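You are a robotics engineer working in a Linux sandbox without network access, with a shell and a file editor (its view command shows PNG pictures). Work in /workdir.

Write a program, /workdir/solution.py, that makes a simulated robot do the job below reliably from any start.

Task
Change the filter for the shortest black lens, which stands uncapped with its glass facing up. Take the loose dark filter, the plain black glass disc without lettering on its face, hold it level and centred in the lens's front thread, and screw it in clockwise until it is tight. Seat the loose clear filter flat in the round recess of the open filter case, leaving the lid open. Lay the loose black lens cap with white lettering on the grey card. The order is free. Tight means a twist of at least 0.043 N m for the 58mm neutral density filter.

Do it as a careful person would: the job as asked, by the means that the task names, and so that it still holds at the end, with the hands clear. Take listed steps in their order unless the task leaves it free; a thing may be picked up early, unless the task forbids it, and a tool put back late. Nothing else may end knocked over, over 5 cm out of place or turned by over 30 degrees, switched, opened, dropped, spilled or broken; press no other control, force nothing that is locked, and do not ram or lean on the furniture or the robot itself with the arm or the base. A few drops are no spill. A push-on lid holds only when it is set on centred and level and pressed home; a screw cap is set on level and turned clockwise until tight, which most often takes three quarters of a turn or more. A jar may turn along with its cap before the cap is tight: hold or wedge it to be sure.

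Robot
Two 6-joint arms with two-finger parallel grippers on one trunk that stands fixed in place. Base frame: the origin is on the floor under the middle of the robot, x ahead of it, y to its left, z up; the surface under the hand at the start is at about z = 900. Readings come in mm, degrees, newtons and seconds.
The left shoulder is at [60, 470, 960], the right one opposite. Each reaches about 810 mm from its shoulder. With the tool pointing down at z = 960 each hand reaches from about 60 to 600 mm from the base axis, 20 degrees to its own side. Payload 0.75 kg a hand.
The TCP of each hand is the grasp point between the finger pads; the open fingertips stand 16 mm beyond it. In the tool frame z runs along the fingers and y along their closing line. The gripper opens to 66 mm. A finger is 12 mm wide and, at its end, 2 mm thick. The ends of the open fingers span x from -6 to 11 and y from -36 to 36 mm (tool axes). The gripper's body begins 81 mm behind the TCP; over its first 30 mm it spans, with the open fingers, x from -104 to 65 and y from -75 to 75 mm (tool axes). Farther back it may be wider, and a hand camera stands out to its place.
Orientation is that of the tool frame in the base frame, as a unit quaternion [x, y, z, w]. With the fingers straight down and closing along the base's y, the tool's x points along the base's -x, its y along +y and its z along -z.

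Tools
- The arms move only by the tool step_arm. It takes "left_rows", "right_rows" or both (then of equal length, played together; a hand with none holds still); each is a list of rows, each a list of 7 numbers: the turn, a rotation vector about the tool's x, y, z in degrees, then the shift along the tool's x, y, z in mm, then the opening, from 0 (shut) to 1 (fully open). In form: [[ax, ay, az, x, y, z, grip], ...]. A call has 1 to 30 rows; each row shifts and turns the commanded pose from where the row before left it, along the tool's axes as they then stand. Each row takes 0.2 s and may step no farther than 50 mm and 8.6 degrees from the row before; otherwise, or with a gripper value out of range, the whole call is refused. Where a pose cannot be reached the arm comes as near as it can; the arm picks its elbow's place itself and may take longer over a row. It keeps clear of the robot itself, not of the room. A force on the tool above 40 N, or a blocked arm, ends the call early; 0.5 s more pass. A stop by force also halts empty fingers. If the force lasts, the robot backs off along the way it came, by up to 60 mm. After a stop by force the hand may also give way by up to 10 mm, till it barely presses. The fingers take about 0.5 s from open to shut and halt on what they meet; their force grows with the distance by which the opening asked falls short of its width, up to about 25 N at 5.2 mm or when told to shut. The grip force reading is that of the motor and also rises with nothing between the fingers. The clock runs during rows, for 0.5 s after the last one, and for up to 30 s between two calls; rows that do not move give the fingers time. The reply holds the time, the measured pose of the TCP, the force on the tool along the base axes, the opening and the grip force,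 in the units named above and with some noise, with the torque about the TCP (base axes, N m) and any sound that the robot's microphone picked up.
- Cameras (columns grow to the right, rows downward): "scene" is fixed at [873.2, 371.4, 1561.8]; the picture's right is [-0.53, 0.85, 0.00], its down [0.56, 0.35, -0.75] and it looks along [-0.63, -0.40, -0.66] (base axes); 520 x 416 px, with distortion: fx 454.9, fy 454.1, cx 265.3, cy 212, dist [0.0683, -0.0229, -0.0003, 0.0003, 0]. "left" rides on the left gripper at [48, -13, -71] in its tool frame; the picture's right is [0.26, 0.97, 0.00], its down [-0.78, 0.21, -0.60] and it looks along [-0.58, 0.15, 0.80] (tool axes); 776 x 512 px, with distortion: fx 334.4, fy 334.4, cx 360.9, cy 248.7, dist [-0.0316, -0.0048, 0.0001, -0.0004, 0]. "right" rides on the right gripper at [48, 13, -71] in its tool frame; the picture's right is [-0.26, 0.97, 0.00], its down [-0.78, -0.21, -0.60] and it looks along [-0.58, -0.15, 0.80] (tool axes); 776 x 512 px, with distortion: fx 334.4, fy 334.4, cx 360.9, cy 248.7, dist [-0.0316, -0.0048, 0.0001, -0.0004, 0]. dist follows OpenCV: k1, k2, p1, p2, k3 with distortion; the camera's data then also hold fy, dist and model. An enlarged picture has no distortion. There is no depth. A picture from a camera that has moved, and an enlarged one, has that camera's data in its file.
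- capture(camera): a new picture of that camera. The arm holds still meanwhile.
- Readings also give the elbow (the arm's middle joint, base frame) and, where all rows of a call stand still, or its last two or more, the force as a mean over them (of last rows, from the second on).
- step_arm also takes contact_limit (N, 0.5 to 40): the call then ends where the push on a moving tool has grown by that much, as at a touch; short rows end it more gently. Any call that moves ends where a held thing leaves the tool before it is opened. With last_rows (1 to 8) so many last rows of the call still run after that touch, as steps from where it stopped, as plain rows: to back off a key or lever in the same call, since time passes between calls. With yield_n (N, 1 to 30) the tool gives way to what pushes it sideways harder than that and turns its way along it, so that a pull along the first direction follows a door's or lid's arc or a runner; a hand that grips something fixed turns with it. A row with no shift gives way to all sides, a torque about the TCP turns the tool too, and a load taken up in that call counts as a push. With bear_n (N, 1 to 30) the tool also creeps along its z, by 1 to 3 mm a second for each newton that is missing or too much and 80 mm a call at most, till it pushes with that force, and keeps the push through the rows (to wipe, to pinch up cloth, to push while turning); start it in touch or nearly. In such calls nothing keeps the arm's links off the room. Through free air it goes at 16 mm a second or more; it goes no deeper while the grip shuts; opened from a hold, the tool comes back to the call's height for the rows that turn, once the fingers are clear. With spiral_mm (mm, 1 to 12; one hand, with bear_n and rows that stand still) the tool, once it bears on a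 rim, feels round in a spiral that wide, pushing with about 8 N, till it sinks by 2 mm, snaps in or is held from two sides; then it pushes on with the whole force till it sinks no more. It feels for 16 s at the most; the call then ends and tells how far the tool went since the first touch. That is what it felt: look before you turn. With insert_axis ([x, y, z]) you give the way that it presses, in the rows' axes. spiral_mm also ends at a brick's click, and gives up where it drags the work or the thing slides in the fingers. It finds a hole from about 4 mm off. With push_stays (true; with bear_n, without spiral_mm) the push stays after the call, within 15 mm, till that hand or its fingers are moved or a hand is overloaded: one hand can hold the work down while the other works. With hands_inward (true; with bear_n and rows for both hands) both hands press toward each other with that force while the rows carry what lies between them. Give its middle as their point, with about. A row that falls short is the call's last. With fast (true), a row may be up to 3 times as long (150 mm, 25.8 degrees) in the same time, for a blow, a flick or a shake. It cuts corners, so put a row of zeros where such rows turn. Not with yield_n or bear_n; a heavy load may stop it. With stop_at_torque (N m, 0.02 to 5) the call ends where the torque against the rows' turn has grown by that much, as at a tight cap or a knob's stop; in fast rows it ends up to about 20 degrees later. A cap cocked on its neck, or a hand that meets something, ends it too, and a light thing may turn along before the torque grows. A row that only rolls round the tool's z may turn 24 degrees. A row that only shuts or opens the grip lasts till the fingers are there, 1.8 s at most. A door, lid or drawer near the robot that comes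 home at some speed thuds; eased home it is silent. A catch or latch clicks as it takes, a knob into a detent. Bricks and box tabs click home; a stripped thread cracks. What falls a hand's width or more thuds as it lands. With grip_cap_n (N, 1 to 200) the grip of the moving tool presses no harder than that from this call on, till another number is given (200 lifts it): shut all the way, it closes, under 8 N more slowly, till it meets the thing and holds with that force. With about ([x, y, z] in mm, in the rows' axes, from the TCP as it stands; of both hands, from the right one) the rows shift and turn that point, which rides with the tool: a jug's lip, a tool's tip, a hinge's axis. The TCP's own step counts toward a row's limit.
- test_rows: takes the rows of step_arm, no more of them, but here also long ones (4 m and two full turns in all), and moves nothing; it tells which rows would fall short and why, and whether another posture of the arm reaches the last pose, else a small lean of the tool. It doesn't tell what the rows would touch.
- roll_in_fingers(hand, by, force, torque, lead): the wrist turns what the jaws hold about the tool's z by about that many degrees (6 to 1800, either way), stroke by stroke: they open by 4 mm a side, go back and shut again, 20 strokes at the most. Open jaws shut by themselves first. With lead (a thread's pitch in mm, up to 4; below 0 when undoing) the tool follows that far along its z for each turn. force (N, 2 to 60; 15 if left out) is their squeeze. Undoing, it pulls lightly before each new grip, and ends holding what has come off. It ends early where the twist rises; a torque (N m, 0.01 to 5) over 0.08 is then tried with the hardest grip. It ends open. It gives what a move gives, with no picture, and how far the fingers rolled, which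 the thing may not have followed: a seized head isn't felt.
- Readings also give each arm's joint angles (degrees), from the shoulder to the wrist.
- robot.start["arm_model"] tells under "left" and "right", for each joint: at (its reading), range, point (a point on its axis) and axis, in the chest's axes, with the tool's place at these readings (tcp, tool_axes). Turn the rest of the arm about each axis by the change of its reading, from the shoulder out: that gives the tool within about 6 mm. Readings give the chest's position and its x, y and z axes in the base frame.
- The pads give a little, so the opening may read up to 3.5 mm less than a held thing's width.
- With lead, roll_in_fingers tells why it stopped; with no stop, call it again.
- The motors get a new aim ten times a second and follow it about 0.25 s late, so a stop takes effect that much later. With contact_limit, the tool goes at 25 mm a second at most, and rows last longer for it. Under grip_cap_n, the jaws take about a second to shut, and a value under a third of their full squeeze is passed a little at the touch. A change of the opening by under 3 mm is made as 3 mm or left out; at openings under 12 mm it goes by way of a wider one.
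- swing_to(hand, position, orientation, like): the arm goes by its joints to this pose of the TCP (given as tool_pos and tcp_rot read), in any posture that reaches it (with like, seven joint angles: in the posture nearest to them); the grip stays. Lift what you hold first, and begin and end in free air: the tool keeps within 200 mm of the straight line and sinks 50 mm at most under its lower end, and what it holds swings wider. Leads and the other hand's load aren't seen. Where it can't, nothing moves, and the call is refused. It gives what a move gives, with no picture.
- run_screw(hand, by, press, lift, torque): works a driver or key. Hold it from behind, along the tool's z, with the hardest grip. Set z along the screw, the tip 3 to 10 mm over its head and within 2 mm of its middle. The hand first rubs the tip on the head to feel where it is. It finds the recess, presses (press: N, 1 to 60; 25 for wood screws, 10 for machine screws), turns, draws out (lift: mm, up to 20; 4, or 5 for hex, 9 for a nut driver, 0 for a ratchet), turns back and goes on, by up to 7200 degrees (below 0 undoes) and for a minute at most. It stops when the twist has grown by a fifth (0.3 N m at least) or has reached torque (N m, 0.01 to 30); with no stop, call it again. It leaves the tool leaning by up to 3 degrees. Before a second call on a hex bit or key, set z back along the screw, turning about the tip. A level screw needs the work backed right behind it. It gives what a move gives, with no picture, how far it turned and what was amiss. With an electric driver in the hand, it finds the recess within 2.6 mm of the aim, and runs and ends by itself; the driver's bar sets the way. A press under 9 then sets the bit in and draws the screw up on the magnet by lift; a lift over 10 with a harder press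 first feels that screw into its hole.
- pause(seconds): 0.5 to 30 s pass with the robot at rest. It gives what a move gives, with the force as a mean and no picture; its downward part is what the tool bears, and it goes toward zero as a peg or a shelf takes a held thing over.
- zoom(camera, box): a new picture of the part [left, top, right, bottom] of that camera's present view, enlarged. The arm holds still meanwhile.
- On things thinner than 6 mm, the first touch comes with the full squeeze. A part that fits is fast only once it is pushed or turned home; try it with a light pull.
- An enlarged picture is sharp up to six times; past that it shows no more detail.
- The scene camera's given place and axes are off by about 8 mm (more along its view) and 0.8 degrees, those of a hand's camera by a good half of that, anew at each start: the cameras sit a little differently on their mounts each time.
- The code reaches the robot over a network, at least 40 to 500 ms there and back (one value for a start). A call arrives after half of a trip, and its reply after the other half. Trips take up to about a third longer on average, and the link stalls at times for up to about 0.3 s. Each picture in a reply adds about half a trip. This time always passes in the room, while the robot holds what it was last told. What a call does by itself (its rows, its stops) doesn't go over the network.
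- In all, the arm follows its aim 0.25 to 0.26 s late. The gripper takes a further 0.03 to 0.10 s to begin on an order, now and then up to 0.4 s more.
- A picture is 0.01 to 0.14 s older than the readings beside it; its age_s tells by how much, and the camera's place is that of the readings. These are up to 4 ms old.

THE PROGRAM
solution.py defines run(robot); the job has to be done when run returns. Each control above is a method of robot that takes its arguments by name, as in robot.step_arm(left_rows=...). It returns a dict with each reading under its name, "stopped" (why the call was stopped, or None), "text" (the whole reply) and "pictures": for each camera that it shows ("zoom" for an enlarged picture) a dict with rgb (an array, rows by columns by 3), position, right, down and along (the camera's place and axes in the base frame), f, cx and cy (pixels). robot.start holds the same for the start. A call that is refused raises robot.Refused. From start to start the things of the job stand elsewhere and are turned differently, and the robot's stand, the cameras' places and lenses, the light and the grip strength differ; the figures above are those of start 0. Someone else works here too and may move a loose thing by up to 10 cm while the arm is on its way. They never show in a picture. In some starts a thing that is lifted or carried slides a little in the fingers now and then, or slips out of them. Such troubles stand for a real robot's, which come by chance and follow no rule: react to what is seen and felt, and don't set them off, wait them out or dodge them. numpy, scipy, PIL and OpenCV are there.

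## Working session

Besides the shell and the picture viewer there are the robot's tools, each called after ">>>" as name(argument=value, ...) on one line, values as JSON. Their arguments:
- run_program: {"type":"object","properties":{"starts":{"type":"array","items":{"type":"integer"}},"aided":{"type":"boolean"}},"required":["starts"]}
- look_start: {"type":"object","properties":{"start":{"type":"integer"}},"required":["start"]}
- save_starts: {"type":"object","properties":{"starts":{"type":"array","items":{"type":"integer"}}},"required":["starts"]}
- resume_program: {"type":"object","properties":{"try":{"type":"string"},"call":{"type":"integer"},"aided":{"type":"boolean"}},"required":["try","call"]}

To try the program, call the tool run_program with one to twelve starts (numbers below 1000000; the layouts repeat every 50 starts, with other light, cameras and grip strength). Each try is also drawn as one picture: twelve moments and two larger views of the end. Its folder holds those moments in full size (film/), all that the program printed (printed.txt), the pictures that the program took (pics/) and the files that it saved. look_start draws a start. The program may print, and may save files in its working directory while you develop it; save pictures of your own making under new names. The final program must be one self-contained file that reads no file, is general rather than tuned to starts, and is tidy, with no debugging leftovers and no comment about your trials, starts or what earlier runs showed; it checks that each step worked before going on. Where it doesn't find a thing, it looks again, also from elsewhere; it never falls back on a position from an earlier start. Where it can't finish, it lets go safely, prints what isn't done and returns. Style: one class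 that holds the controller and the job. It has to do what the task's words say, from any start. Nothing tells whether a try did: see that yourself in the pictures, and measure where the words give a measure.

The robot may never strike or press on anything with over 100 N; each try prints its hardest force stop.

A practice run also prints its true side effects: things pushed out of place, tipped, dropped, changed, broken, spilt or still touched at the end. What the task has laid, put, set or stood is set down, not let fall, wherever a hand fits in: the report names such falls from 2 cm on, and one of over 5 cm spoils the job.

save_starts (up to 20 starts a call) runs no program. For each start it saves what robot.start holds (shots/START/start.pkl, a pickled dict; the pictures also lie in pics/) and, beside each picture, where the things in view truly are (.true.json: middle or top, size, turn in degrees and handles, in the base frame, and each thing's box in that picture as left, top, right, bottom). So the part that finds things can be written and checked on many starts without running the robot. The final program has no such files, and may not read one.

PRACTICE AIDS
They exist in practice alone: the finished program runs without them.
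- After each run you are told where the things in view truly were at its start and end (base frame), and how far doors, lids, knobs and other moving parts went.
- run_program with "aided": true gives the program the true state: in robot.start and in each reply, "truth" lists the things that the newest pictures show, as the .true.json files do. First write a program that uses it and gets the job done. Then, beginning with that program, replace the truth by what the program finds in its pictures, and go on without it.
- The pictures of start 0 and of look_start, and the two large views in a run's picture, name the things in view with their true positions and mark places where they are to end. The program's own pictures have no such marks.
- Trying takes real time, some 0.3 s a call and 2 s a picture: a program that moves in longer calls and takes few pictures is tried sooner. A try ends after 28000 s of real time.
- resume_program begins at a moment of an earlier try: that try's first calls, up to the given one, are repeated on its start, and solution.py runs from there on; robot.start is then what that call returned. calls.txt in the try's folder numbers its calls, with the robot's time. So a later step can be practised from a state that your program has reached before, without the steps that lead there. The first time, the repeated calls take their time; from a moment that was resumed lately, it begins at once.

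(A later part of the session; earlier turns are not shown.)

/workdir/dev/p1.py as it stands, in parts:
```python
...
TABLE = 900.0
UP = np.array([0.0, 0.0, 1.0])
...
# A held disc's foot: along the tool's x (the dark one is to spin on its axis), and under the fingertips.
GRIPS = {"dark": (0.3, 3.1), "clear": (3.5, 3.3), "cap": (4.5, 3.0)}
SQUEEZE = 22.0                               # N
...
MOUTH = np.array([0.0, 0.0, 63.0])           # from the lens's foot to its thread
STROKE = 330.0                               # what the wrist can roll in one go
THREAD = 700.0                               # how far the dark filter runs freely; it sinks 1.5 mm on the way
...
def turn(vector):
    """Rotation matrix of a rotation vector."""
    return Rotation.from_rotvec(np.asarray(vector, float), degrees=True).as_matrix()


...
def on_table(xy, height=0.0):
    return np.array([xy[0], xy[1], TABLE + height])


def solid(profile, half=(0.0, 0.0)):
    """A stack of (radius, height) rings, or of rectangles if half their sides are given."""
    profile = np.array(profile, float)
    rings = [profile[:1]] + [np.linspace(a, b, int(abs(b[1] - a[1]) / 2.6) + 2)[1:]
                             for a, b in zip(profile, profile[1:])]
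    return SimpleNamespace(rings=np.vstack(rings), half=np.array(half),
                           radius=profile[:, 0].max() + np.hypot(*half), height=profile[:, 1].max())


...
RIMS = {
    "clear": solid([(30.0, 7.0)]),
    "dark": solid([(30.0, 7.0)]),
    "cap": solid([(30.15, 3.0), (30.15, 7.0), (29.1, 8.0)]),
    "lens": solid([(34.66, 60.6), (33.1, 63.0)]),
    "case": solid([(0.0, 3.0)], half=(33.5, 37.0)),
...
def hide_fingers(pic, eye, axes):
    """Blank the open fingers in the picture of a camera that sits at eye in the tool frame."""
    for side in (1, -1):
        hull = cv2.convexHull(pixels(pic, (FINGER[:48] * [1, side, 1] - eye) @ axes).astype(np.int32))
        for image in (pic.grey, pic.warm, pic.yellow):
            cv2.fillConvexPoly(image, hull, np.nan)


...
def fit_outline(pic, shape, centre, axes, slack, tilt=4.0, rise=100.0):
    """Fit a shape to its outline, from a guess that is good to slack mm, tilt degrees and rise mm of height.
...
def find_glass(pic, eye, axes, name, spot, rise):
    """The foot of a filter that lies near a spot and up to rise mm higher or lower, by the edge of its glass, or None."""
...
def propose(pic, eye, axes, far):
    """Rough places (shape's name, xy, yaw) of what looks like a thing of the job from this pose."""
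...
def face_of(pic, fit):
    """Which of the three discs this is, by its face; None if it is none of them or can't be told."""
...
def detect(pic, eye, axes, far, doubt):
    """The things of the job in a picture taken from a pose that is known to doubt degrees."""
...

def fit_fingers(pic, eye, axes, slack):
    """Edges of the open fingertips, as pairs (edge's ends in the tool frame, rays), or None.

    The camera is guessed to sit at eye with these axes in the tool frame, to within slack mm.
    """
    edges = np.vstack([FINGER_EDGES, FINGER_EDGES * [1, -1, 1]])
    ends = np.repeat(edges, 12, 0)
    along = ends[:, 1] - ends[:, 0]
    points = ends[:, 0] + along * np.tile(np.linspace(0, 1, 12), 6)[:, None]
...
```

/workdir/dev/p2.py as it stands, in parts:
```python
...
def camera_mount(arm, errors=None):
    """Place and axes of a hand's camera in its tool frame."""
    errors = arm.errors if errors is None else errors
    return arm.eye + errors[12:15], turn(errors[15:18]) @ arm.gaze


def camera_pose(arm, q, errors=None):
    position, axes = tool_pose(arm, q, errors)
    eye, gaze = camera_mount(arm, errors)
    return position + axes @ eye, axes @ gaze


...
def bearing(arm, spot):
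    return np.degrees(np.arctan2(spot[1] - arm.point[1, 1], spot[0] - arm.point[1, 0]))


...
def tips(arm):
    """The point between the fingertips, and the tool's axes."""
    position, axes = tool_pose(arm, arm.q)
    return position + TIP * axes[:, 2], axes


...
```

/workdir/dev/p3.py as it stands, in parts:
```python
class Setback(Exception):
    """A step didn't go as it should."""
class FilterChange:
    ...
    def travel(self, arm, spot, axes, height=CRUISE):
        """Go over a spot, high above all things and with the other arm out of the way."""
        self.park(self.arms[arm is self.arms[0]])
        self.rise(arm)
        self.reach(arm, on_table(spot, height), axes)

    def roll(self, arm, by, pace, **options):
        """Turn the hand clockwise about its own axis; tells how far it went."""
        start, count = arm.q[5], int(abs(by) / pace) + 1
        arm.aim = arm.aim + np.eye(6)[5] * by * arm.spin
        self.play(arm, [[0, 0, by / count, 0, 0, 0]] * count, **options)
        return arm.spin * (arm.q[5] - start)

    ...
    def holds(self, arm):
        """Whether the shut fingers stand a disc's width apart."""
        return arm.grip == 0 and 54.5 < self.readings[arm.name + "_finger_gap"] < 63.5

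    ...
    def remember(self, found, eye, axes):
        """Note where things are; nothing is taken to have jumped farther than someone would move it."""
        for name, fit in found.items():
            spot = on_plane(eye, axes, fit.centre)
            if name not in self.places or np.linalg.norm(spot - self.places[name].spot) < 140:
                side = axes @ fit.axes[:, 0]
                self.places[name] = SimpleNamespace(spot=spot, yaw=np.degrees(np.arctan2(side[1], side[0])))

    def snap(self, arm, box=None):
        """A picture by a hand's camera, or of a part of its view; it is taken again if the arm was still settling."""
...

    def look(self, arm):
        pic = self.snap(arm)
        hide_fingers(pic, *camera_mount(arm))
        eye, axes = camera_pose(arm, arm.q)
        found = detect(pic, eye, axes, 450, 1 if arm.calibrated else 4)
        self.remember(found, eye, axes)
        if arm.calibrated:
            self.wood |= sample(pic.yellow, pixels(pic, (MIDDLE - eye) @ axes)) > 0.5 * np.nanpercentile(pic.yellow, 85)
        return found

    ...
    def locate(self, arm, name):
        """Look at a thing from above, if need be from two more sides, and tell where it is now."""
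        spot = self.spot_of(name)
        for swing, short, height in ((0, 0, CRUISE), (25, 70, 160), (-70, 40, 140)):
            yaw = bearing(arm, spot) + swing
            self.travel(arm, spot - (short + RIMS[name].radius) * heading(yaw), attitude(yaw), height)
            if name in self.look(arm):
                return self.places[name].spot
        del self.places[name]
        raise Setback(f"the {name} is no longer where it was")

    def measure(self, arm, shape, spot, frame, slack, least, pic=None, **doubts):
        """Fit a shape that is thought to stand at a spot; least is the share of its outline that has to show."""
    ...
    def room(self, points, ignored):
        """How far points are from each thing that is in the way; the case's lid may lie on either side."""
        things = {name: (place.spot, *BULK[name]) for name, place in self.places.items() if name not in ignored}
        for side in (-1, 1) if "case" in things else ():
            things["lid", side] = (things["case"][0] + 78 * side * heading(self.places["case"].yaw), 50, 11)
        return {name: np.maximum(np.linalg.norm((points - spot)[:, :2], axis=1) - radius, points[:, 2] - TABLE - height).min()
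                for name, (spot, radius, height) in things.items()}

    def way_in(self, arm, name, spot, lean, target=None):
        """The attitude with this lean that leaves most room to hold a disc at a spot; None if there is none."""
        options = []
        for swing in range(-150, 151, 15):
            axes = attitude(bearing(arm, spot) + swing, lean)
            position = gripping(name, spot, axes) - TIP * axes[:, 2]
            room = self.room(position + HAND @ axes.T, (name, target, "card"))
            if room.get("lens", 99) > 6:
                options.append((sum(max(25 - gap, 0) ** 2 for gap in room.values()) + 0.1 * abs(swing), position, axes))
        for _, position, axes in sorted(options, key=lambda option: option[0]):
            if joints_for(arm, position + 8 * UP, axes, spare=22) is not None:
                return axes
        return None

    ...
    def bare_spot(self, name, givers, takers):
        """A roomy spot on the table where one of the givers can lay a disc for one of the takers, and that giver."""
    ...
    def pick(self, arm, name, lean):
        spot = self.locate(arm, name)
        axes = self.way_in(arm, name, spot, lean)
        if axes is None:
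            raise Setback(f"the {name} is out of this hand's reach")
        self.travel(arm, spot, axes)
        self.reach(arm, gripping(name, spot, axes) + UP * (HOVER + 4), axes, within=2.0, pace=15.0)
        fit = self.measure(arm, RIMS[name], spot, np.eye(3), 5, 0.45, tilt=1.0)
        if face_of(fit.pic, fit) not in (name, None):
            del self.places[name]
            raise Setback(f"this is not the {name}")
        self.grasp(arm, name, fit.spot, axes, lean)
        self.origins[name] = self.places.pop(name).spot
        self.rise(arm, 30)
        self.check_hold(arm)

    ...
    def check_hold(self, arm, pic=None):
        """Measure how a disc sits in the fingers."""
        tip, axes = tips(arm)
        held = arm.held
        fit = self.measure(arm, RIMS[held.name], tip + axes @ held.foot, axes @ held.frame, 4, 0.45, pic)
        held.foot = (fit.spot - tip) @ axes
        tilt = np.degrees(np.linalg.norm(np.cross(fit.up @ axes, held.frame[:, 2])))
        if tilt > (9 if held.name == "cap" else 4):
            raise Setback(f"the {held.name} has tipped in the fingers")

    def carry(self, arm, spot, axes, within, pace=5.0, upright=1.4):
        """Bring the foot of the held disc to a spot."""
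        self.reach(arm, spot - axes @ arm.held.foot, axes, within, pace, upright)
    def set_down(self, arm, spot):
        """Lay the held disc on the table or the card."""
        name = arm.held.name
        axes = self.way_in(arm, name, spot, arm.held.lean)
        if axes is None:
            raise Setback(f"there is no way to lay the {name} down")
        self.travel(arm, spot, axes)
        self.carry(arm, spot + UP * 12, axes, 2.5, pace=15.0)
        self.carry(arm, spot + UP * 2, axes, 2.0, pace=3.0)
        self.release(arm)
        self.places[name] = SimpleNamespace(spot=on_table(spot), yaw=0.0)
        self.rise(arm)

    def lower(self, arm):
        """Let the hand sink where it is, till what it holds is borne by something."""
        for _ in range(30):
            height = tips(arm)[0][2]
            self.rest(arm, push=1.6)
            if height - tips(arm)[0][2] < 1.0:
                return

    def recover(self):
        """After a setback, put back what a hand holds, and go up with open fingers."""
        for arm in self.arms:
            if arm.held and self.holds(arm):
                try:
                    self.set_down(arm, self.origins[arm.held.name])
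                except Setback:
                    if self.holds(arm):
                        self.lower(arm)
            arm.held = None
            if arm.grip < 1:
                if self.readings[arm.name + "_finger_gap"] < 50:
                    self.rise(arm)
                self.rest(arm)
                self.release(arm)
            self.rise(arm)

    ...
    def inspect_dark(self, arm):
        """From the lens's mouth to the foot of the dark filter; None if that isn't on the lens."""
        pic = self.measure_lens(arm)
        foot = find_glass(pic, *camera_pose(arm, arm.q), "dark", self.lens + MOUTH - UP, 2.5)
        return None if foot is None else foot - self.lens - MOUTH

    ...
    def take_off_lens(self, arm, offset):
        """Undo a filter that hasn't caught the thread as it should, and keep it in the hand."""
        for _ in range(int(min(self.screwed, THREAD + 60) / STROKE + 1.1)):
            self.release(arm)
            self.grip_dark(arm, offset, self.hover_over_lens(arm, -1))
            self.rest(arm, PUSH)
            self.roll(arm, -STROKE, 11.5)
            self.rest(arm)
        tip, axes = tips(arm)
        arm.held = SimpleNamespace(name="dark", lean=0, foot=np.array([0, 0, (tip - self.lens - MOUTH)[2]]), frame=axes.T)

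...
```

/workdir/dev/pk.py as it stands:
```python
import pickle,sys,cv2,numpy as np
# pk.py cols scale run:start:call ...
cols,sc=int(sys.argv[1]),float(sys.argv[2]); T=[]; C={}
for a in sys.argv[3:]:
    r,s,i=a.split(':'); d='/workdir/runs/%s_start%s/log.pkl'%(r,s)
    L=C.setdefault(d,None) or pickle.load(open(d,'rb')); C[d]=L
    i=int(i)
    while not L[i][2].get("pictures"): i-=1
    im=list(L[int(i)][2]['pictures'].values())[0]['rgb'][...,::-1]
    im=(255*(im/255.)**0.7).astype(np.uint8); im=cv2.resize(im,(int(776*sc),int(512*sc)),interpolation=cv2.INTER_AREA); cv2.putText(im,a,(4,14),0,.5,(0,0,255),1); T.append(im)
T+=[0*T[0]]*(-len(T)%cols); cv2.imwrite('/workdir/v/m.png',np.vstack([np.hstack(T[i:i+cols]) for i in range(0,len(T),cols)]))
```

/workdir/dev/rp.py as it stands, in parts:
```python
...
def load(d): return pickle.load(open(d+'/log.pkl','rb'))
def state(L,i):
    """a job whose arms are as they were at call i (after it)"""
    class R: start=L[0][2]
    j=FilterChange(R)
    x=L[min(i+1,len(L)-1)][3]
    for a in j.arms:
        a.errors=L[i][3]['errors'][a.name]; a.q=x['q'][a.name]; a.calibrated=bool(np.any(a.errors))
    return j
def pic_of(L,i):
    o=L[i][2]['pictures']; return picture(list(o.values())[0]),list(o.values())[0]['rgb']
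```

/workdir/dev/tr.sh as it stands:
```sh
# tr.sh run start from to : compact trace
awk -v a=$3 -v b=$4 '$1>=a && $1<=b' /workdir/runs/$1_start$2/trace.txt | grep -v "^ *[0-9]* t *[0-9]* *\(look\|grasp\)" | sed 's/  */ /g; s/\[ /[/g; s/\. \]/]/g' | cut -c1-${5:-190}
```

```bash
cd /workdir; sh dev/tr.sh 031 10 195 285 200; sed -n 225,245p runs/031_start10/calls.txt | cut -c1-250; python3 - <<F
import pickle
L=pickle.load(open('/workdir/runs/031_start10/log.pkl','rb'))
for i in range(226,240):
    n,k,o,m=L[i]
    t=m['truth'].get('clear')
    print(i,n,m['tag'][-2:],o.get('stopped'),o.get('left_finger_gap'),o.get('left_tool_pos'),t and (t['centre'],t['tilt'],t['foot_top_z']))
    if o.get('stopped'): print(o['text'][:600])
F
```

```text
195 t 317 measure left case [491.1 311.2 900] [1] -> fit [491.4 309.42 899.1 ] up [0.13 0.11] sh 0.85 clear[474, 297]/72/0/903 case[474, 297]/-61/0/900
195 t 317 inspect_case left [491.1 311.2 900] [8] -> [0.7 0.3 0] [0.6 0.6 -0] 
200 t 324 measure left case [491.1 311.2 900] [1] -> fit [491.31 309.75 899.52] up [0.08 0.2 ] sh 0.84 clear[474, 297]/72/0/903 case[474, 297]/-61/0/900
203 t 330 shut left [1] -> tip [495.6 309.3 906.3] tilt [-0. -0.2] q5 -1 gap 59.2 Fz 0.2 tw 0.026
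205 t 332 carry left [491.1 311.2 913] [2] -> tip [495.2 309.8 916.7] tilt [0.1 0] q5 -1 gap 59.2 Fz -4.0 tw 0.037
206 t 332 measure left case [491.1 311.2 900] [1] -> fit [492.68 311.25 899.34] up [0.12 0.19] sh 0.53 clear[474, 298]/72/0/913 case[475, 298]/-62/0/900
208 t 334 carry left [492.4 311. 907.3] [2] -> tip [495.5 309.4 911.4] tilt [0.1 -0.1] q5 -1 gap 59.2 Fz -3.3 tw -0.022
211 t 337 carry left [492.4 311. 903.7] [3] -> tip [496.2 309.6 907.4] tilt [-0.1 0.1] q5 -1 gap 59.2 Fz -2.1 tw -0.002
212 t 338 release left [1] -> tip [496.3 309.6 907.6] tilt [-0. 0.1] q5 -1 gap 65.9 Fz -2.7 tw 0.017
212 t 338 set_in_case left [491.1 311.2 900] [9] -> 
217 t 346 measure left case [491.1 311.2 900] [1] -> fit [493.13 311.66 898.82] up [0.05 0.25] sh 0.89 clear[475, 298]/72/0/903 case[476, 298]/-62/0/900
220 t 353 measure left case [491.1 311.2 900] [1] -> fit [492.8 311.3 898.82] up [0.21 0.08] sh 0.85 clear[475, 298]/72/0/903 case[476, 298]/-62/0/900
220 t 353 inspect_case left [491.1 311.2 900] [8] -> [-0.3 -1. -0] [-0.3 -0.6 -0] 
225 t 361 measure left case [491.1 311.2 900] [1] -> fit [493.19 311.67 899.53] up [0.11 0.16] sh 0.85 clear[475, 298]/72/0/903 case[476, 298]/-62/0/900
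229 t 367 shut left [1] -> tip [496.4 309.9 906.5] tilt [-0. 0.] q5 -1 gap 59.2 Fz -0.4 tw -0.064
232 t 370 carry left [491.1 311.2 913] [3] -> !! the left arm doesn't come to rest tip [494.8 309.8 916.5] tilt [0.2 0.1] q5 -1 gap 39.2 Fz 2.1 tw 0.020
232 t 370 set_in_case left [491.1 311.2 900] [3] -> !! the left arm doesn't come to rest 
232 t 370 seat_clear [74] -> !! the left arm doesn't come to rest 
237 t 377 release left [1] -> tip [494.9 309.2 1006.7] tilt [0.4 -0.1] q5 -1 gap 65.9 Fz 1.0 tw -0.009
240 t 379 locate left case [3] -> [493.3 311.5 900] 
243 t 384 measure left case [493.3 311.5 900] [1] -> fit [493.4 311.98 898.95] up [0.17 0.25] sh 0.83 clear[467, 302]/89/6/902 case[476, 299]/-63/0/900
246 t 390 measure left case [493.3 311.5 900] [1] -> fit [493.44 311.52 899.21] up [0.29 -0.09] sh 0.70 clear[467, 302]/89/6/902 case[476, 299]/-63/0/900
246 t 390 inspect_case left [493.3 311.5 900] [6] -> 
283 t 466 seat_clear [46] -> !! the clear isn't to be found 
225 360.7 s zoom
226 363.2 s step_arm
227 363.9 s swing_to
228 364.7 s swing_to
229 367.1 s step_arm
230 368.5 s step_arm
231 369.2 s swing_to
232 370.0 s swing_to
233 370.8 s swing_to
234 373.6 s step_arm
235 374.3 s swing_to
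236 375.1 s swing_to
237 376.9 s step_arm
238 378.6 s step_arm
239 379.4 s swing_to
240 379.5 s capture
241 383.1 s step_arm
242 383.9 s swing_to
243 383.9 s zoom
244 389.6 s step_arm
245 390.4 s swing_to
226 step_arm ['seat_clear', 'grasp'] None 65.9 [478.1, 300.6, 925.9] ([475.0, 298.0, 907.0], 0, [903.0, 910.0])
227 swing_to ['seat_clear', 'grasp'] None 65.9 [478.1, 300.6, 924.6] ([475.0, 297.0, 907.0], 0, [903.0, 910.0])
228 swing_to ['seat_clear', 'grasp'] None 65.9 [478.2, 300.5, 924.4] ([475.0, 297.0, 907.0], 0, [903.0, 910.0])
229 step_arm ['grasp', 'shut'] None 59.2 [478.4, 300.4, 924.8] ([476.0, 298.0, 907.0], 0, [903.0, 911.0])
230 step_arm ['set_in_case', 'carry'] None 59.2 [475.4, 301.2, 932.7] ([473.0, 299.0, 915.0], 0, [912.0, 919.0])
231 swing_to ['set_in_case', 'carry'] None 59.6 [476.8, 300.4, 934.5] ([474.0, 298.0, 917.0], 0, [913.0, 920.0])
232 swing_to ['set_in_case', 'carry'] stopped (left hand): the held thing left the tool; the commanded pose is now the measured one 39.2 [476.6, 300.2, 934.7] ([467.0, 302.0, 910.0], 6, [902.0, 917.0])
time_s: 370.0
left_tool_pos: [476.6, 300.2, 934.7]
left_tcp_rot: [0.174, 0.984, -0.031, -0.029]
left_wrist_force: [6.2, -2.9, 2.1]
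left_moment: [0.16, 0.38, -0.01]
left_finger_gap: 39.2
left_grip_force: 0.0
left_joint angles: [20.3, 22.5, 0.0, 83.1, 4.3, 77.1, -0.7]
left_elbow: [219.1, 411.0, 1213.9]
right_tool_pos: [255.8, -472.3, 1124.4]
right_tcp_rot: [0.012, 1.0, -0.003, 0.025]
right_wrist_force: [0.0, -0.4, 0.4]
right_moment: [-0.01, -0.02, 0.03]
right_finger_gap: 65.9
right_grip_force: 0.1
right_joint angles: [-0.3, -31.1, 0.0, 106.4, -0.3, 101.9, 0.9]
right_elbow: [-44.0, -469.1, 1247.9
233 swing_to [] None 15.2 [476.9, 300.1, 934.7] ([467.0, 302.0, 910.0], 6, [902.0, 917.0])
234 step_arm [] None 0.7 [475.8, 299.5, 1024.2] ([467.0, 302.0, 910.0], 6, [902.0, 917.0])
235 swing_to [] None 0.7 [475.8, 299.2, 1024.6] ([467.0, 302.0, 910.0], 6, [902.0, 917.0])
236 swing_to [] None 0.7 [475.8, 299.3, 1024.6] ([467.0, 302.0, 910.0], 6, [902.0, 917.0])
237 step_arm ['release'] None 65.9 [475.8, 299.3, 1024.7] ([467.0, 302.0, 910.0], 6, [902.0, 917.0])
238 step_arm ['seat_clear', 'locate'] None 65.9 [425.6, 318.8, 1022.5] ([467.0, 302.0, 910.0], 6, [902.0, 917.0])
239 swing_to ['seat_clear', 'locate'] None 65.9 [425.7, 318.6, 1022.0] ([467.0, 302.0, 910.0], 6, [902.0, 917.0])
```

```bash
cd /workdir; sh dev/tr.sh 031 10 155 196 200; python3 dev/pk.py 2 1.0 031:10:243 031:10:246 031:10:240
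```

```text
155 t 258 locate left card [3] -> [596.3 113.7 900] 
158 t 261 locate left cap [3] -> [597.6 112.6 900] 
158 t 261 lay_cap [70] -> 
161 t 266 locate left case [3] -> [491.1 311.2 900] 
164 t 271 locate left clear [3] -> [457.2 89. 900] 
169 t 277 measure left clear [457.2 89. 900] [1] -> fit [457.13 89.18 899.73] up [-0.11 0.11] sh 1.00 clear[435, 77]/48/0/900
172 t 282 shut left [1] -> tip [459.7 86.7 902.7] tilt [0.1 -0.2] q5 -1 gap 59.2 Fz 0.5 tw -0.002
175 t 285 measure left clear [457.7 89.2 926.4] [1] -> fit [457.66 89.25 926.99] up [-0.69 0.68] sh 0.98 clear[435, 77]/49/1/927
175 t 285 check_hold left [1] -> foot [3.62 0.01 2.35]
175 t 285 pick left clear 0 [14] -> 
181 t 297 carry left [491.1 311.2 913] [2] -> tip [494.8 310.9 913.6] tilt [-0.2 -0.1] q5 -1 gap 59.2 Fz -2.5 tw 0.014
182 t 297 measure left case [491.1 311.2 900] [1] -> fit [491.65 311.11 899.4 ] up [0.11 0.18] sh 0.53 clear[474, 299]/72/0/912 case[474, 298]/-61/0/900
184 t 299 carry left [491.7 311.1 907.4] [2] -> tip [495.3 309.7 910.1] tilt [0.1 -0] q5 -1 gap 59.2 Fz -2.9 tw 0.015
186 t 301 carry left [491.7 311.1 903.8] [2] -> tip [495. 309.6 906.1] tilt [0. -0.1] q5 -1 gap 59.2 Fz -3.6 tw -0.045
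187 t 302 release left [1] -> tip [495.2 309.6 906.4] tilt [0.1 -0.1] q5 -1 gap 65.9 Fz -3.0 tw -0.036
187 t 302 set_in_case left [491.1 311.2 900] [8] -> 
192 t 310 measure left case [491.1 311.2 900] [1] -> fit [491.2 309.95 898.71] up [0.06 0.21] sh 0.90 clear[474, 297]/72/0/903 case[474, 297]/-61/0/900
195 t 317 measure left case [491.1 311.2 900] [1] -> fit [491.4 309.42 899.1 ] up [0.13 0.11] sh 0.85 clear[474, 297]/72/0/903 case[474, 297]/-61/0/900
195 t 317 inspect_case left [491.1 311.2 900] [8] -> [0.7 0.3 0] [0.6 0.6 -0] 
```

View /workdir/v/m.png

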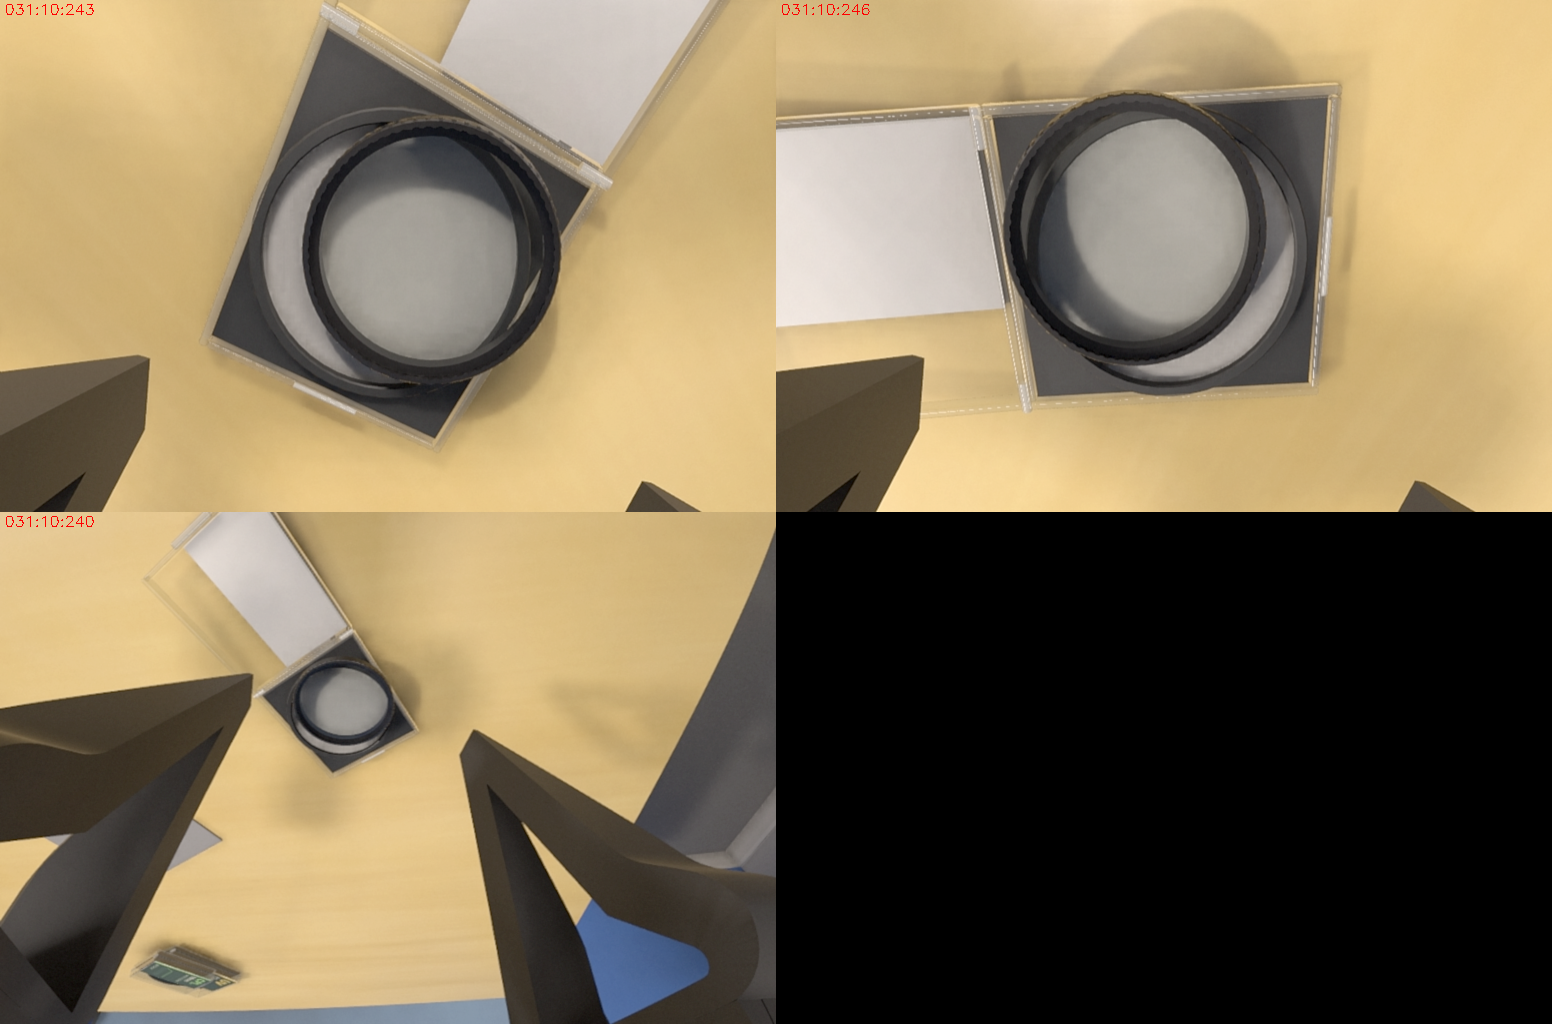

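```bash
cd /workdir; grep -n "def propose" dev/p1.py; sed -n '/def step(light/,/wood = np/p' dev/p1.py; cat dev/rp.py; python3 - <<F
import pickle
L=pickle.load(open('/workdir/runs/031_start10/log.pkl','rb'))
for i in (203,205,206,229,230,231,232):
    n,k,o,m=L[i]; print(i,n,o.get('time_s'),o.get('left_finger_gap'),o.get('left_grip_force'))
print(L[243][3]['truth']['case'])
for s,r in ((8,range(145,153)),(9,range(117,123)),(9,range(183,191))):
  L=pickle.load(open('/workdir/runs/031_start%d/log.pkl'%s,'rb'))
  for i in r:
    n,k,o,m=L[i]; a='right' if (s==9 and i<150) else 'left'
    t=m['truth'].get('cap' if i<180 else 'clear')
    print(s,i,n,o.get('time_s'),o.get(a+'_finger_gap'),o.get(a+'_grip_force'),o.get(a+'_tool_pos'),t['centre'],t['tilt'],o.get('stopped'))
F
```

```text
260:def propose(pic, eye, axes, far):
    def step(light, dark):
        return np.clip(sample(log, (light - low) / cell) - sample(darkest, (dark - low) / cell), 0, 0.7) / 0.7

    for name, rings in (("dark", [(30, 4)]), ("case", [(31, 4)]), ("lens", [(35, 60)]),
                        ("lens", [(33, 0), (37, 25), (37, 54), (33, 63)])):
        radius, height = np.array(rings, float).T
        grow = (eye[2] - TABLE) / (eye[2] - TABLE - height)
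        offset = spots[usable] - eye[:2]
        ring = ((offset @ ways.T)[..., None] * grow + radius * grow).argmax(-1)
        rim = eye[:2] + grow[ring, None] * (offset[:, None] + radius[ring, None] * ways)
        if name == "case":
            votes = np.minimum(step(rim - 7 * ways, rim + 2 * ways), step(rim - 18 * ways, rim + 2 * ways))
        else:
            votes = step(rim + 6 * ways, rim - 2 * ways)
        score = np.zeros(usable.shape, np.float32)
        score[usable] = np.nan_to_num(votes).mean(1)
        for i in peaks(cv2.blur(score, (3, 3)) * 0.5 + score * 0.5, 0.6):
            around = np.nan_to_num(sample(log, (spots[i] + 42 * ways[None] - low) / cell))[0]
            yaw = np.angle(around @ (ways @ [1, 1j]) ** 4, deg=True) / 4
            proposals += [(name, spots[i], yaw + extra) for extra in ((0, 90) if name == "case" else (0,))]

    wood = np.nan_to_num(yellow) > 0.5 * np.nanpercentile(yellow, 85)
import pickle,sys,numpy as np
exec(open('/workdir/dev/p1.py').read()+open('/workdir/dev/p2.py').read()+open('/workdir/dev/p3.py').read())
np.set_printoptions(suppress=True,linewidth=220,precision=2)
NM={'dark':'58mm neutral density filter','clear':'58mm UV filter','cap':'standard prime front cap','case':'58mm UV filter case','lens':'standard prime lens','card':'plastic grey card'}
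def load(d): return pickle.load(open(d+'/log.pkl','rb'))
def state(L,i):
    """a job whose arms are as they were at call i (after it)"""
    class R: start=L[0][2]
    j=FilterChange(R)
    x=L[min(i+1,len(L)-1)][3]
    for a in j.arms:
        a.errors=L[i][3]['errors'][a.name]; a.q=x['q'][a.name]; a.calibrated=bool(np.any(a.errors))
    return j
def pic_of(L,i):
    o=L[i][2]['pictures']; return picture(list(o.values())[0]),list(o.values())[0]['rgb']
203 step_arm 329.8 59.2 19.5
205 swing_to 332.2 59.2 19.3
206 zoom None None None
229 step_arm 367.1 59.2 19.5
230 step_arm 368.5 59.2 19.3
231 swing_to 369.2 59.6 0.4
232 swing_to 370.0 39.2 0.0
{'name': '58mm UV filter case', 'centre': [476.0, 299.0, 904.0], 'size': [71.0, 78.0, 7.0], 'yaw': -63.0, 'tilt': 0, 'foot_top_z': [900.0, 907.0]}
8 145 step_arm 255.7 59.2 19.0 [300.2, -4.5, 913.5] [294.0, -7.0, 904.0] 0 None
8 146 step_arm 257.4 59.2 19.5 [300.0, -2.6, 938.5] [293.0, -6.0, 929.0] 0 None
8 147 swing_to 258.4 59.2 19.1 [300.6, -2.1, 939.4] [294.0, -5.0, 930.0] 1 None
8 148 zoom None None None None [294.0, -5.0, 929.0] 1 None
8 149 step_arm 261.5 59.0 18.2 [302.5, -0.7, 1014.4] [294.0, -3.0, 1005.0] 1 None
8 150 swing_to 262.5 59.0 18.7 [303.2, 0.1, 1015.3] [295.0, -3.0, 1005.0] 1 None
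8 151 step_arm 266.7 25.2 0.0 [521.3, 122.0, 1012.9] [479.0, 98.0, 904.0] 0 stopped in row 15 (left hand): the held thing left the tool; the commanded pose is now the measured one
8 152 swing_to 267.6 0.0 5.9 [520.9, 122.5, 1012.9] [479.0, 98.0, 904.0] 0 None
9 117 step_arm 209.0 59.1 18.4 [288.0, -319.5, 916.6] [289.0, -315.0, 904.0] 0 None
9 118 step_arm 210.8 59.1 18.4 [287.3, -319.7, 941.8] [289.0, -315.0, 929.0] 0 None
9 119 swing_to 211.8 59.1 18.5 [287.4, -319.7, 942.1] [289.0, -315.0, 930.0] 0 None
9 120 zoom None None None None [289.0, -315.0, 930.0] 0 None
9 121 step_arm 215.4 30.0 0.2 [285.9, -319.1, 1020.1] [286.0, -319.0, 904.0] 0 stopped in row 10 (right hand): the held thing left the tool; the commanded pose is now the measured one
9 122 swing_to 216.5 0.0 7.0 [286.0, -319.3, 1020.0] [286.0, -319.0, 904.0] 0 None
9 183 step_arm 324.2 58.7 19.4 [409.1, 63.6, 919.6] [407.0, 65.0, 904.0] 0 None
9 184 step_arm 326.5 57.6 19.7 [409.8, 63.4, 944.7] [408.0, 65.0, 928.0] 0 None
9 185 swing_to 328.0 56.2 19.5 [410.0, 63.1, 945.6] [408.0, 64.0, 928.0] 1 None
9 186 zoom None None None None [408.0, 64.0, 928.0] 1 None
9 187 step_arm 331.2 56.2 19.2 [407.9, 62.4, 1020.1] [407.0, 63.0, 1003.0] 5 None
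9 188 swing_to 332.2 56.2 19.2 [408.0, 62.2, 1021.2] [408.0, 62.0, 1004.0] 6 None
9 189 step_arm 334.9 2.7 0.0 [399.1, 93.5, 1021.1] [406.0, 65.0, 903.0] 0 stopped in row 5 (left hand): the held thing left the tool; the commanded pose is now the measured one
9 190 swing_to 335.9 0.0 26.0 [399.4, 92.8, 1021.3] [406.0, 65.0, 903.0] 0 None
```

```bash
cd /workdir; sh dev/tr.sh 031 9 172 230 200; grep -h "shut" runs/03[01]_start*/trace.txt | sed 's/  */ /g; s/\[ /[/g' | awk '{for(i=1;i<=NF;i++) if($i=="tip"){z=$(i+3)} else if($i=="gap"){g=$(i+1)}; print z,g}' | tr -d ']' | awk '$1<930' | sort -n | tr '\n' ';'
```

```text
172 t 308 locate left clear [5] -> [412.3 68.3 900] 
177 t 315 measure left clear [412.3 68.3 900] [1] -> fit [412.33 68.2 900.46] up [-0.32 0.36] sh 0.99 clear[407, 65]/-121/0/900
183 t 324 shut left [1] -> tip [415.3 65. 904.4] tilt [0.2 -0.3] q5 -1 gap 58.7 Fz 1.9 tw 0.018
186 t 328 measure left clear [413.1 68.2 926.5] [1] -> fit [413.44 67.95 925.14] up [-1.02 0.13] sh 0.85 clear[408, 64]/-120/1/924
186 t 328 check_hold left [1] -> foot [4.02 -0. 5.25]
186 t 328 pick left clear 0 [19] -> 
189 t 335 seat_clear [28] -> !! the clear has slipped out 
191 t 339 release left [1] -> tip [406.2 94.5 1006.2] tilt [3.7 -4] q5 0 gap 65.9 Fz 2.3 tw 0.042
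194 t 343 locate left case [3] -> [357.9 239.1 900] 
197 t 348 measure left case [357.9 239.1 900] [1] -> fit [357.29 239.44 900.36] up [-0.01 0.15] sh 0.90 case[352, 237]/-91/0/900
200 t 356 measure left case [357.9 239.1 900] [1] -> fit [357.11 239.15 900.24] up [0.11 0.08] sh 0.79 case[352, 237]/-91/0/900
200 t 356 inspect_case left [357.9 239.1 900] [6] -> 
212 t 377 locate left clear [3] -> [411.8 68. 900] 
217 t 384 measure left clear [411.8 68. 900] [1] -> fit [411.81 67.87 900.33] up [-0.33 0.37] sh 1.00 clear[406, 65]/-122/0/900
224 t 394 shut left [1] -> tip [414.7 65.5 904.4] tilt [0.2 0.1] q5 -0 gap 58.7 Fz -0.4 tw -0.016
227 t 397 measure left clear [412.6 67.7 926.4] [1] -> fit [413.1 68.08 926.53] up [-0.71 0.22] sh 0.93 clear[408, 65]/-122/0/926
227 t 397 check_hold left [1] -> foot [3.69 0.01 3.89]
227 t 397 pick left clear 0 [18] -> 
902.4 58.9;902.5 58.9;902.5 59.2;902.7 58.5;902.7 58.6;902.7 59.0;902.7 59.2;902.8 58.6;902.8 59.2;902.9 58.6;902.9 58.8;902.9 58.9;903.1 58.5;903.4 58.5;903.4 58.6;903.4 58.9;903.4 59.3;903.5 58.7;903.5 58.9;903.5 59.1;903.6 58.5;903.6 58.5;903.6 58.6;903.6 58.6;903.7 58.6;903.7 59.1;903.8 58.6;903.8 58.8;903.8 59.1;903.9 58.5;903.9 58.5;903.9 58.7;903.9 58.8;903.9 58.9;904. 58.7;904.1 58.8;904.1 58.9;904.4 58.7;904.4 58.7;904.4 58.9;904.4 59.1;904.6 58.9;904.6 59.0;904.8 58.5;904.9 59.0;905.1 59.2;905.2 58.5;905.5 58.9;905.6 59.0;905.8 59.0;905.9 58.9;906.3 59.2;906.3 59.2;906.5 59.2;907.4 59.0;909.6 58.9;
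```

```bash
cd /workdir; python3 - <<F
import pickle
for s in (8,47,6,1):
  L=pickle.load(open('/workdir/runs/031_start%d/log.pkl'%s,'rb'))
  for i,(n,k,o,m) in enumerate(L[1:],1):
    if o.get('stopped'):
        a=k.get('hand') or ('left' if 'left_rows' in k else 'right')
        print(s,i,n,m['tag'],o.get(a+'_tool_pos'),o.get(a+'_wrist_force'),o['stopped'][:110])
F
sh dev/tr.sh 031 47 136 165 200
```

```text
8 151 step_arm ['lay_cap', 'set_down'] [521.3, 122.0, 1012.9] [-5.4, 4.6, -2.5] stopped in row 15 (left hand): the held thing left the tool; the commanded pose is now the measured one
8 241 step_arm ['screw_in_dark', 'pick', 'locate'] [382.2, -21.6, 1004.2] [-19.2, -27.5, -11.6] stopped in row 3 (right hand): the force on the tool passed its limit at 40 N (the readings are from after the
8 289 step_arm ['screw_in_dark', 'set_on_lens', 'run_in'] [380.8, -24.4, 981.2] [-16.4, -24.1, -10.0] stopped in row 5 (right hand): the force on the tool passed its limit at 40 N (the readings are from after the
8 291 step_arm ['screw_in_dark', 'set_on_lens', 'run_in'] [378.7, -28.1, 981.2] [-20.8, -29.8, -13.0] stopped in row 5 (right hand): the force on the tool passed its limit at 40 N (the readings are from after the
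136 t 217 measure left clear [369.7 104.3 926.2] [1] -> fit [369.68 104.04 926.64] up [0.02 0.38] sh 0.91 clear[371, 105]/-153/0/926
136 t 217 check_hold left [1] -> foot [4.09 0.07 2.49]
136 t 217 pick left clear 8 [16] -> 
142 t 229 carry left [493.4 98.9 913] [2] -> tip [496.2 96.3 916.5] tilt [6.2 -5.1] q5 5 gap 58.5 Fz 2.9 tw 0.034
143 t 229 measure left case [493.4 98.9 900] [1] -> fit [493.68 99.43 900] up [-0.29 0.13] sh 0.49 clear[496, 99]/-143/0/914 case[496, 100]/66/0/900
145 t 231 carry left [493.7 99.4 908] [2] -> tip [496.8 97.2 911.2] tilt [6.1 -5] q5 5 gap 58.5 Fz 3.6 tw 0.047
151 t 236 carry left [493.7 99.4 904.4] [6] -> tip [496.5 97.3 907.2] tilt [6. -5.2] q5 4 gap 58.5 Fz 4.6 tw 0.018
152 t 238 release left [1] -> tip [496.6 97.5 907.4] tilt [6.2 -5.2] q5 4 gap 65.7 Fz 4.8 tw -0.004
152 t 238 set_in_case left [493.4 98.9 900] [12] -> 
157 t 246 measure left case [493.4 98.9 900] [1] -> fit [491.95 102.46 899.53] up [-0.01 0.06] sh 0.89 clear[495, 103]/-141/0/903 case[494, 103]/71/0/900
160 t 252 measure left case [493.4 98.9 900] [1] -> fit [491.47 101.99 899.32] up [-0.23 -0.14] sh 0.77 clear[495, 103]/-141/0/903 case[494, 103]/71/0/900
160 t 252 inspect_case left [493.4 98.9 900] [8] -> [0.4 0.2 -0] [0.6 0.5 0] 
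160 t 252 seat_clear [46] -> 
165 t 266 locate right lens [5] -> [384.8 -121.7 900] 
```

```bash
cd /workdir
cp dev/p1.py dev/p1_031.py; cp dev/p3.py dev/p3_031.py; cp dev/p2.py dev/p2_031.py
cat > dev/s1.py <<'E'
exec(open('/workdir/dev/rp.py').read())
L=load('runs/031_start10')
for i in range(238,285):
    if L[i][0]!='capture' or L[i][1]['camera']=='scene': continue
    j=state(L,i); arm=[a for a in j.arms if a.name==L[i][1]['camera']][0]
    pic,_=pic_of(L,i); hide_fingers(pic,*camera_mount(arm)); eye,axes=camera_pose(arm,arm.q)
    print(i,arm.name,eye)
    for kind,xy,yaw in propose(pic,eye,axes,450):
        if np.linalg.norm(xy-[490,312])>50 or kind!='dark': continue
        for slack in (8,3):
            fit=fit_outline(pic,RIMS['dark'],(on_table(xy,4)-eye)@axes,axes.T,slack,8)
            if fit: print('  ',kind,xy,slack,eye+axes@fit.centre,np.degrees((axes@fit.axes[:,2])[:2]),round(fit.share,2),face_of(pic,fit))
E
python3 dev/s1.py
```

```text
240 left [ 392.91  332.69 1092.26]
   dark [483.   314.69] 8 [472.35 315.87 936.13] [ 4.77 -6.59] 0.39 dark
   dark [483.   314.69] 3 [484.58 314.75 904.31] [5.86 0.03] 0.86 None
249 left [ 210.52  144.09 1177.91]
   dark [487.   306.09] 8 [427.54 272.87 961.77] [-0.95 -2.03] 0.4 dark
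   dark [487.   306.09] 3 [429.07 273.5  960.51] [-0.99 -2.51] 0.41 dark
252 left [ 220.17  335.1  1177.18]
   dark [487.  313.1] 8 [443.   315.55 947.43] [-5.1  -1.34] 0.42 dark
   dark [487.  313.1] 3 [444.53 320.28 942.85] [ 0.47 -8.67] 0.46 None
255 left [ 363.96  158.87 1174.2 ]
   dark [483.   316.87] 8 [477.02 303.82 922.69] [-15.93   1.42] 0.58 None
   dark [483.   316.87] 3 [477.87 308.54 913.35] [-5.93 -2.03] 0.62 None
258 left [ 384.9   311.83 1178.13]
262 left [ 429.78  117.45 1178.19]
267 right [ 212.04 -142.64 1174.99]
270 right [ 222.33 -333.55 1176.31]
273 right [ 365.31 -157.11 1175.62]
276 right [ 382.73 -309.72 1176.06]
280 right [ 431.66 -120.05 1178.02]
```

```bash
cd /workdir; python3 - <<'E'
import re
p=open('dev/p3.py').read()
def rep(a,b,c=1):
    global p
    assert p.count(a)>=1,a
    assert c!=1 or p.count(a)==1,a
    p=p.replace(a,b)
rep('''            if name not in self.places or np.linalg.norm(spot - self.places[name].spot) < 140:
                side = axes @ fit.axes[:, 0]
                self.places[name] = SimpleNamespace(spot=spot, yaw=np.degrees(np.arctan2(side[1], side[0])))
''','''            if name not in self.places or np.linalg.norm(spot - self.places[name].spot) < 140:
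                self.places[name] = place(spot, axes @ fit.axes)
''')
rep('''    def look(self, arm):
        pic = self.snap(arm)
        hide_fingers(pic, *camera_mount(arm))
        eye, axes = camera_pose(arm, arm.q)
        found = detect(pic, eye, axes, 450, 1 if arm.calibrated else 4)
        self.remember(found, eye, axes)
''','''    def look(self, arm, wanted=None):
        """Find the things in view; a wanted disc that has been carried may also have fallen on one of them."""
        pic = self.snap(arm)
        hide_fingers(pic, *camera_mount(arm))
        eye, axes = camera_pose(arm, arm.q)
        found = detect(pic, eye, axes, 450, 1 if arm.calibrated else 4)
        self.remember(found, eye, axes)
        fallen = wanted in self.origins and wanted not in found and find_fallen(pic, eye, axes, wanted, found)
        if fallen:
            found[wanted], self.places[wanted] = fallen, place(eye + axes @ fallen.centre, axes @ fallen.axes)
''')
rep("if name in self.look(arm):","if name in self.look(arm, name):")
rep('''            if room.get("lens", 99) > 6:
                options.append((sum(max(25 - gap, 0) ** 2 for gap in room.values()) + 0.1 * abs(swing), position, axes))
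''','''            cost = sum(max(25 - gap, 0) ** 2 for gap in room.values()) + 0.1 * abs(swing)
            if name in self.places:
                cost += 60 * (30 * axes[:, 1] @ self.places[name].slant[:, 2]) ** 2
            if target == "case":
                cost += 150 * np.cos(np.radians(2 * (bearing(arm, spot) + swing - self.places["case"].yaw))) ** 2
            if room.get("lens", 99) > 6 or spot[2] > TABLE + 55:
                options.append((cost, position, axes))
''')
rep('''        """The attitude with this lean that leaves most room to hold a disc at a spot; None if there is none."""
''','''        """The attitude with this lean that leaves most room to hold a disc at a spot; None if there is none.

        The fingers close along the level line of a disc that lies aslant, and from corner to corner of the case.
        """
''')
rep('''fit = self.measure(arm, RIMS[name], spot, np.eye(3), 5, 0.45, tilt=1.0)
        if face_of''','''fit = self.measure(arm, RIMS[name], spot, self.places[name].slant, 5 if spot[2] == TABLE else 3, 0.45, tilt=1.0)
        if face_of''')
rep('''            raise Setback(f"the {held.name} has tipped in the fingers")
''','''            raise Setback(f"the {held.name} has tipped in the fingers")
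        if held.foot[2] > RIMS[held.name].height - 2.2:
            raise Setback(f"the {held.name} has slid to the ends of the fingers")
''')
rep('''        name = arm.held.name
        axes = self.way_in(arm, name, spot, arm.held.lean)
        if axes is None:
            raise Setback(f"there is no way to lay the {name} down")
        self.travel(arm, spot, axes)
''','''        name, (tip, axes) = arm.held.name, tips(arm)
        if np.linalg.norm(tip - spot) > 45:
            axes = self.way_in(arm, name, spot, arm.held.lean)
            if axes is None:
                raise Setback(f"there is no way to lay the {name} down")
            self.travel(arm, spot, axes)
''')
rep("self.places[name] = SimpleNamespace(spot=on_table(spot), yaw=0.0)","self.places[name] = place(on_table(spot))")
rep('''        """After a setback, put back what a hand holds, and go up with open fingers."""
        for arm in self.arms:
            if arm.held and self.holds(arm):
                try:
                    self.set_down(arm, self.origins[arm.held.name])
                except Setback:
                    if self.holds(arm):
                        self.lower(arm)
            arm.held = None
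''','''        """After a setback, lay what a hand holds on the table, and go up with open fingers."""
        for arm in self.arms:
            if arm.held and self.holds(arm):
                name, way = arm.held.name, [(arm, arm.held.lean)]
                try:
                    self.set_down(arm, self.origins[name] if self.origins[name][2] == TABLE else self.bare_spot(name, way, way)[0])
                except Setback:
                    if self.holds(arm):
                        self.lower(arm)
            if arm.held:
                self.places[arm.held.name], arm.held = place(on_table(tips(arm)[0])), None
''')
rep('''        for _ in range(int(min(self.screwed, THREAD + 60) / STROKE + 1.1)):
''','''        for left in np.arange(min(self.screwed, THREAD + 60) + 30, 0, -STROKE):
''')
rep("self.roll(arm, -STROKE, 11.5)","self.roll(arm, -min(left, STROKE), 11.5)")
rep('''        foot = find_glass(pic, *camera_pose(arm, arm.q), "dark", self.lens + MOUTH - UP, 2.5)
''','''        foot = find_glass(pic, *camera_pose(arm, arm.q), "dark", self.lens + MOUTH - UP, 2.5)
''')
open('dev/p3.py','w').write(p)

p=open('dev/p1.py').read()
rep('''def solid(profile''','''def place(spot, frame=np.eye(3)):
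    """Where a thing lies and how it is turned; a slant too small to be told from none is left out."""
    slant = np.degrees(np.cross(UP, frame[:, 2]))
    return SimpleNamespace(spot=spot, yaw=np.degrees(np.arctan2(frame[1, 0], frame[0, 0])),
                           slant=turn(slant * (np.linalg.norm(slant) > 3)))


def solid(profile''')
rep('''def fit_fingers(''','''def find_fallen(pic, eye, axes, name, others):
    """A disc that lies on or against other things, where less of its rim shows, or None."""
    fits = []
    for height in (4.0, MOUTH[2]):
        for xy in [xy for kind, xy, _ in propose(pic, eye - height * UP, axes, 280) if kind == "dark"]:
            fit = fit_outline(pic, RIMS[name], (on_table(xy, height) - eye) @ axes, axes.T, 3, 8)
            if (fit and fit.share > 0.55 and abs((eye + axes @ fit.centre)[2] - TABLE - height) < 6.5
                    and all(np.linalg.norm(((fit.centre - other.centre) @ axes.T)[:2]) > 5 for other in others.values())
                    and face_of(pic, fit) in (name, None)):
                fits.append(fit)
    return max(fits, key=lambda fit: fit.share, default=None)


def fit_fingers(''')
rep('"dark": (0.3, 3.1), "clear": (3.5, 3.3)','"dark": (0.3, 3.0), "clear": (3.5, 2.9)')
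open('dev/p1.py','w').write(p)
E
grep -n "place\b" dev/p1.py dev/p3.py | grep -v '"""\|#' 
```

```text
dev/p1.py:82:def place(spot, frame=np.eye(3)):
dev/p1.py:189:    place = steps[best] + 3.75 - 0.5 * share.sum(1)
dev/p1.py:190:    return uv + normal * place[:, None], (rise.max(1) > 0.3) & np.isfinite(place)
dev/p3.py:98:        raise Setback("the hand doesn't come to its place")
dev/p3.py:149:                self.places[name] = place(spot, axes @ fit.axes)
dev/p3.py:178:            found[wanted], self.places[wanted] = fallen, place(eye + axes @ fallen.centre, axes @ fallen.axes)
dev/p3.py:273:        things = {name: (place.spot, *BULK[name]) for name, place in self.places.items() if name not in ignored}
dev/p3.py:325:        raise Setback(f"there is no free place for the {name}")
dev/p3.py:392:        self.places[name] = place(on_table(spot))
dev/p3.py:414:                self.places[arm.held.name], arm.held = place(on_table(tips(arm)[0])), None
```

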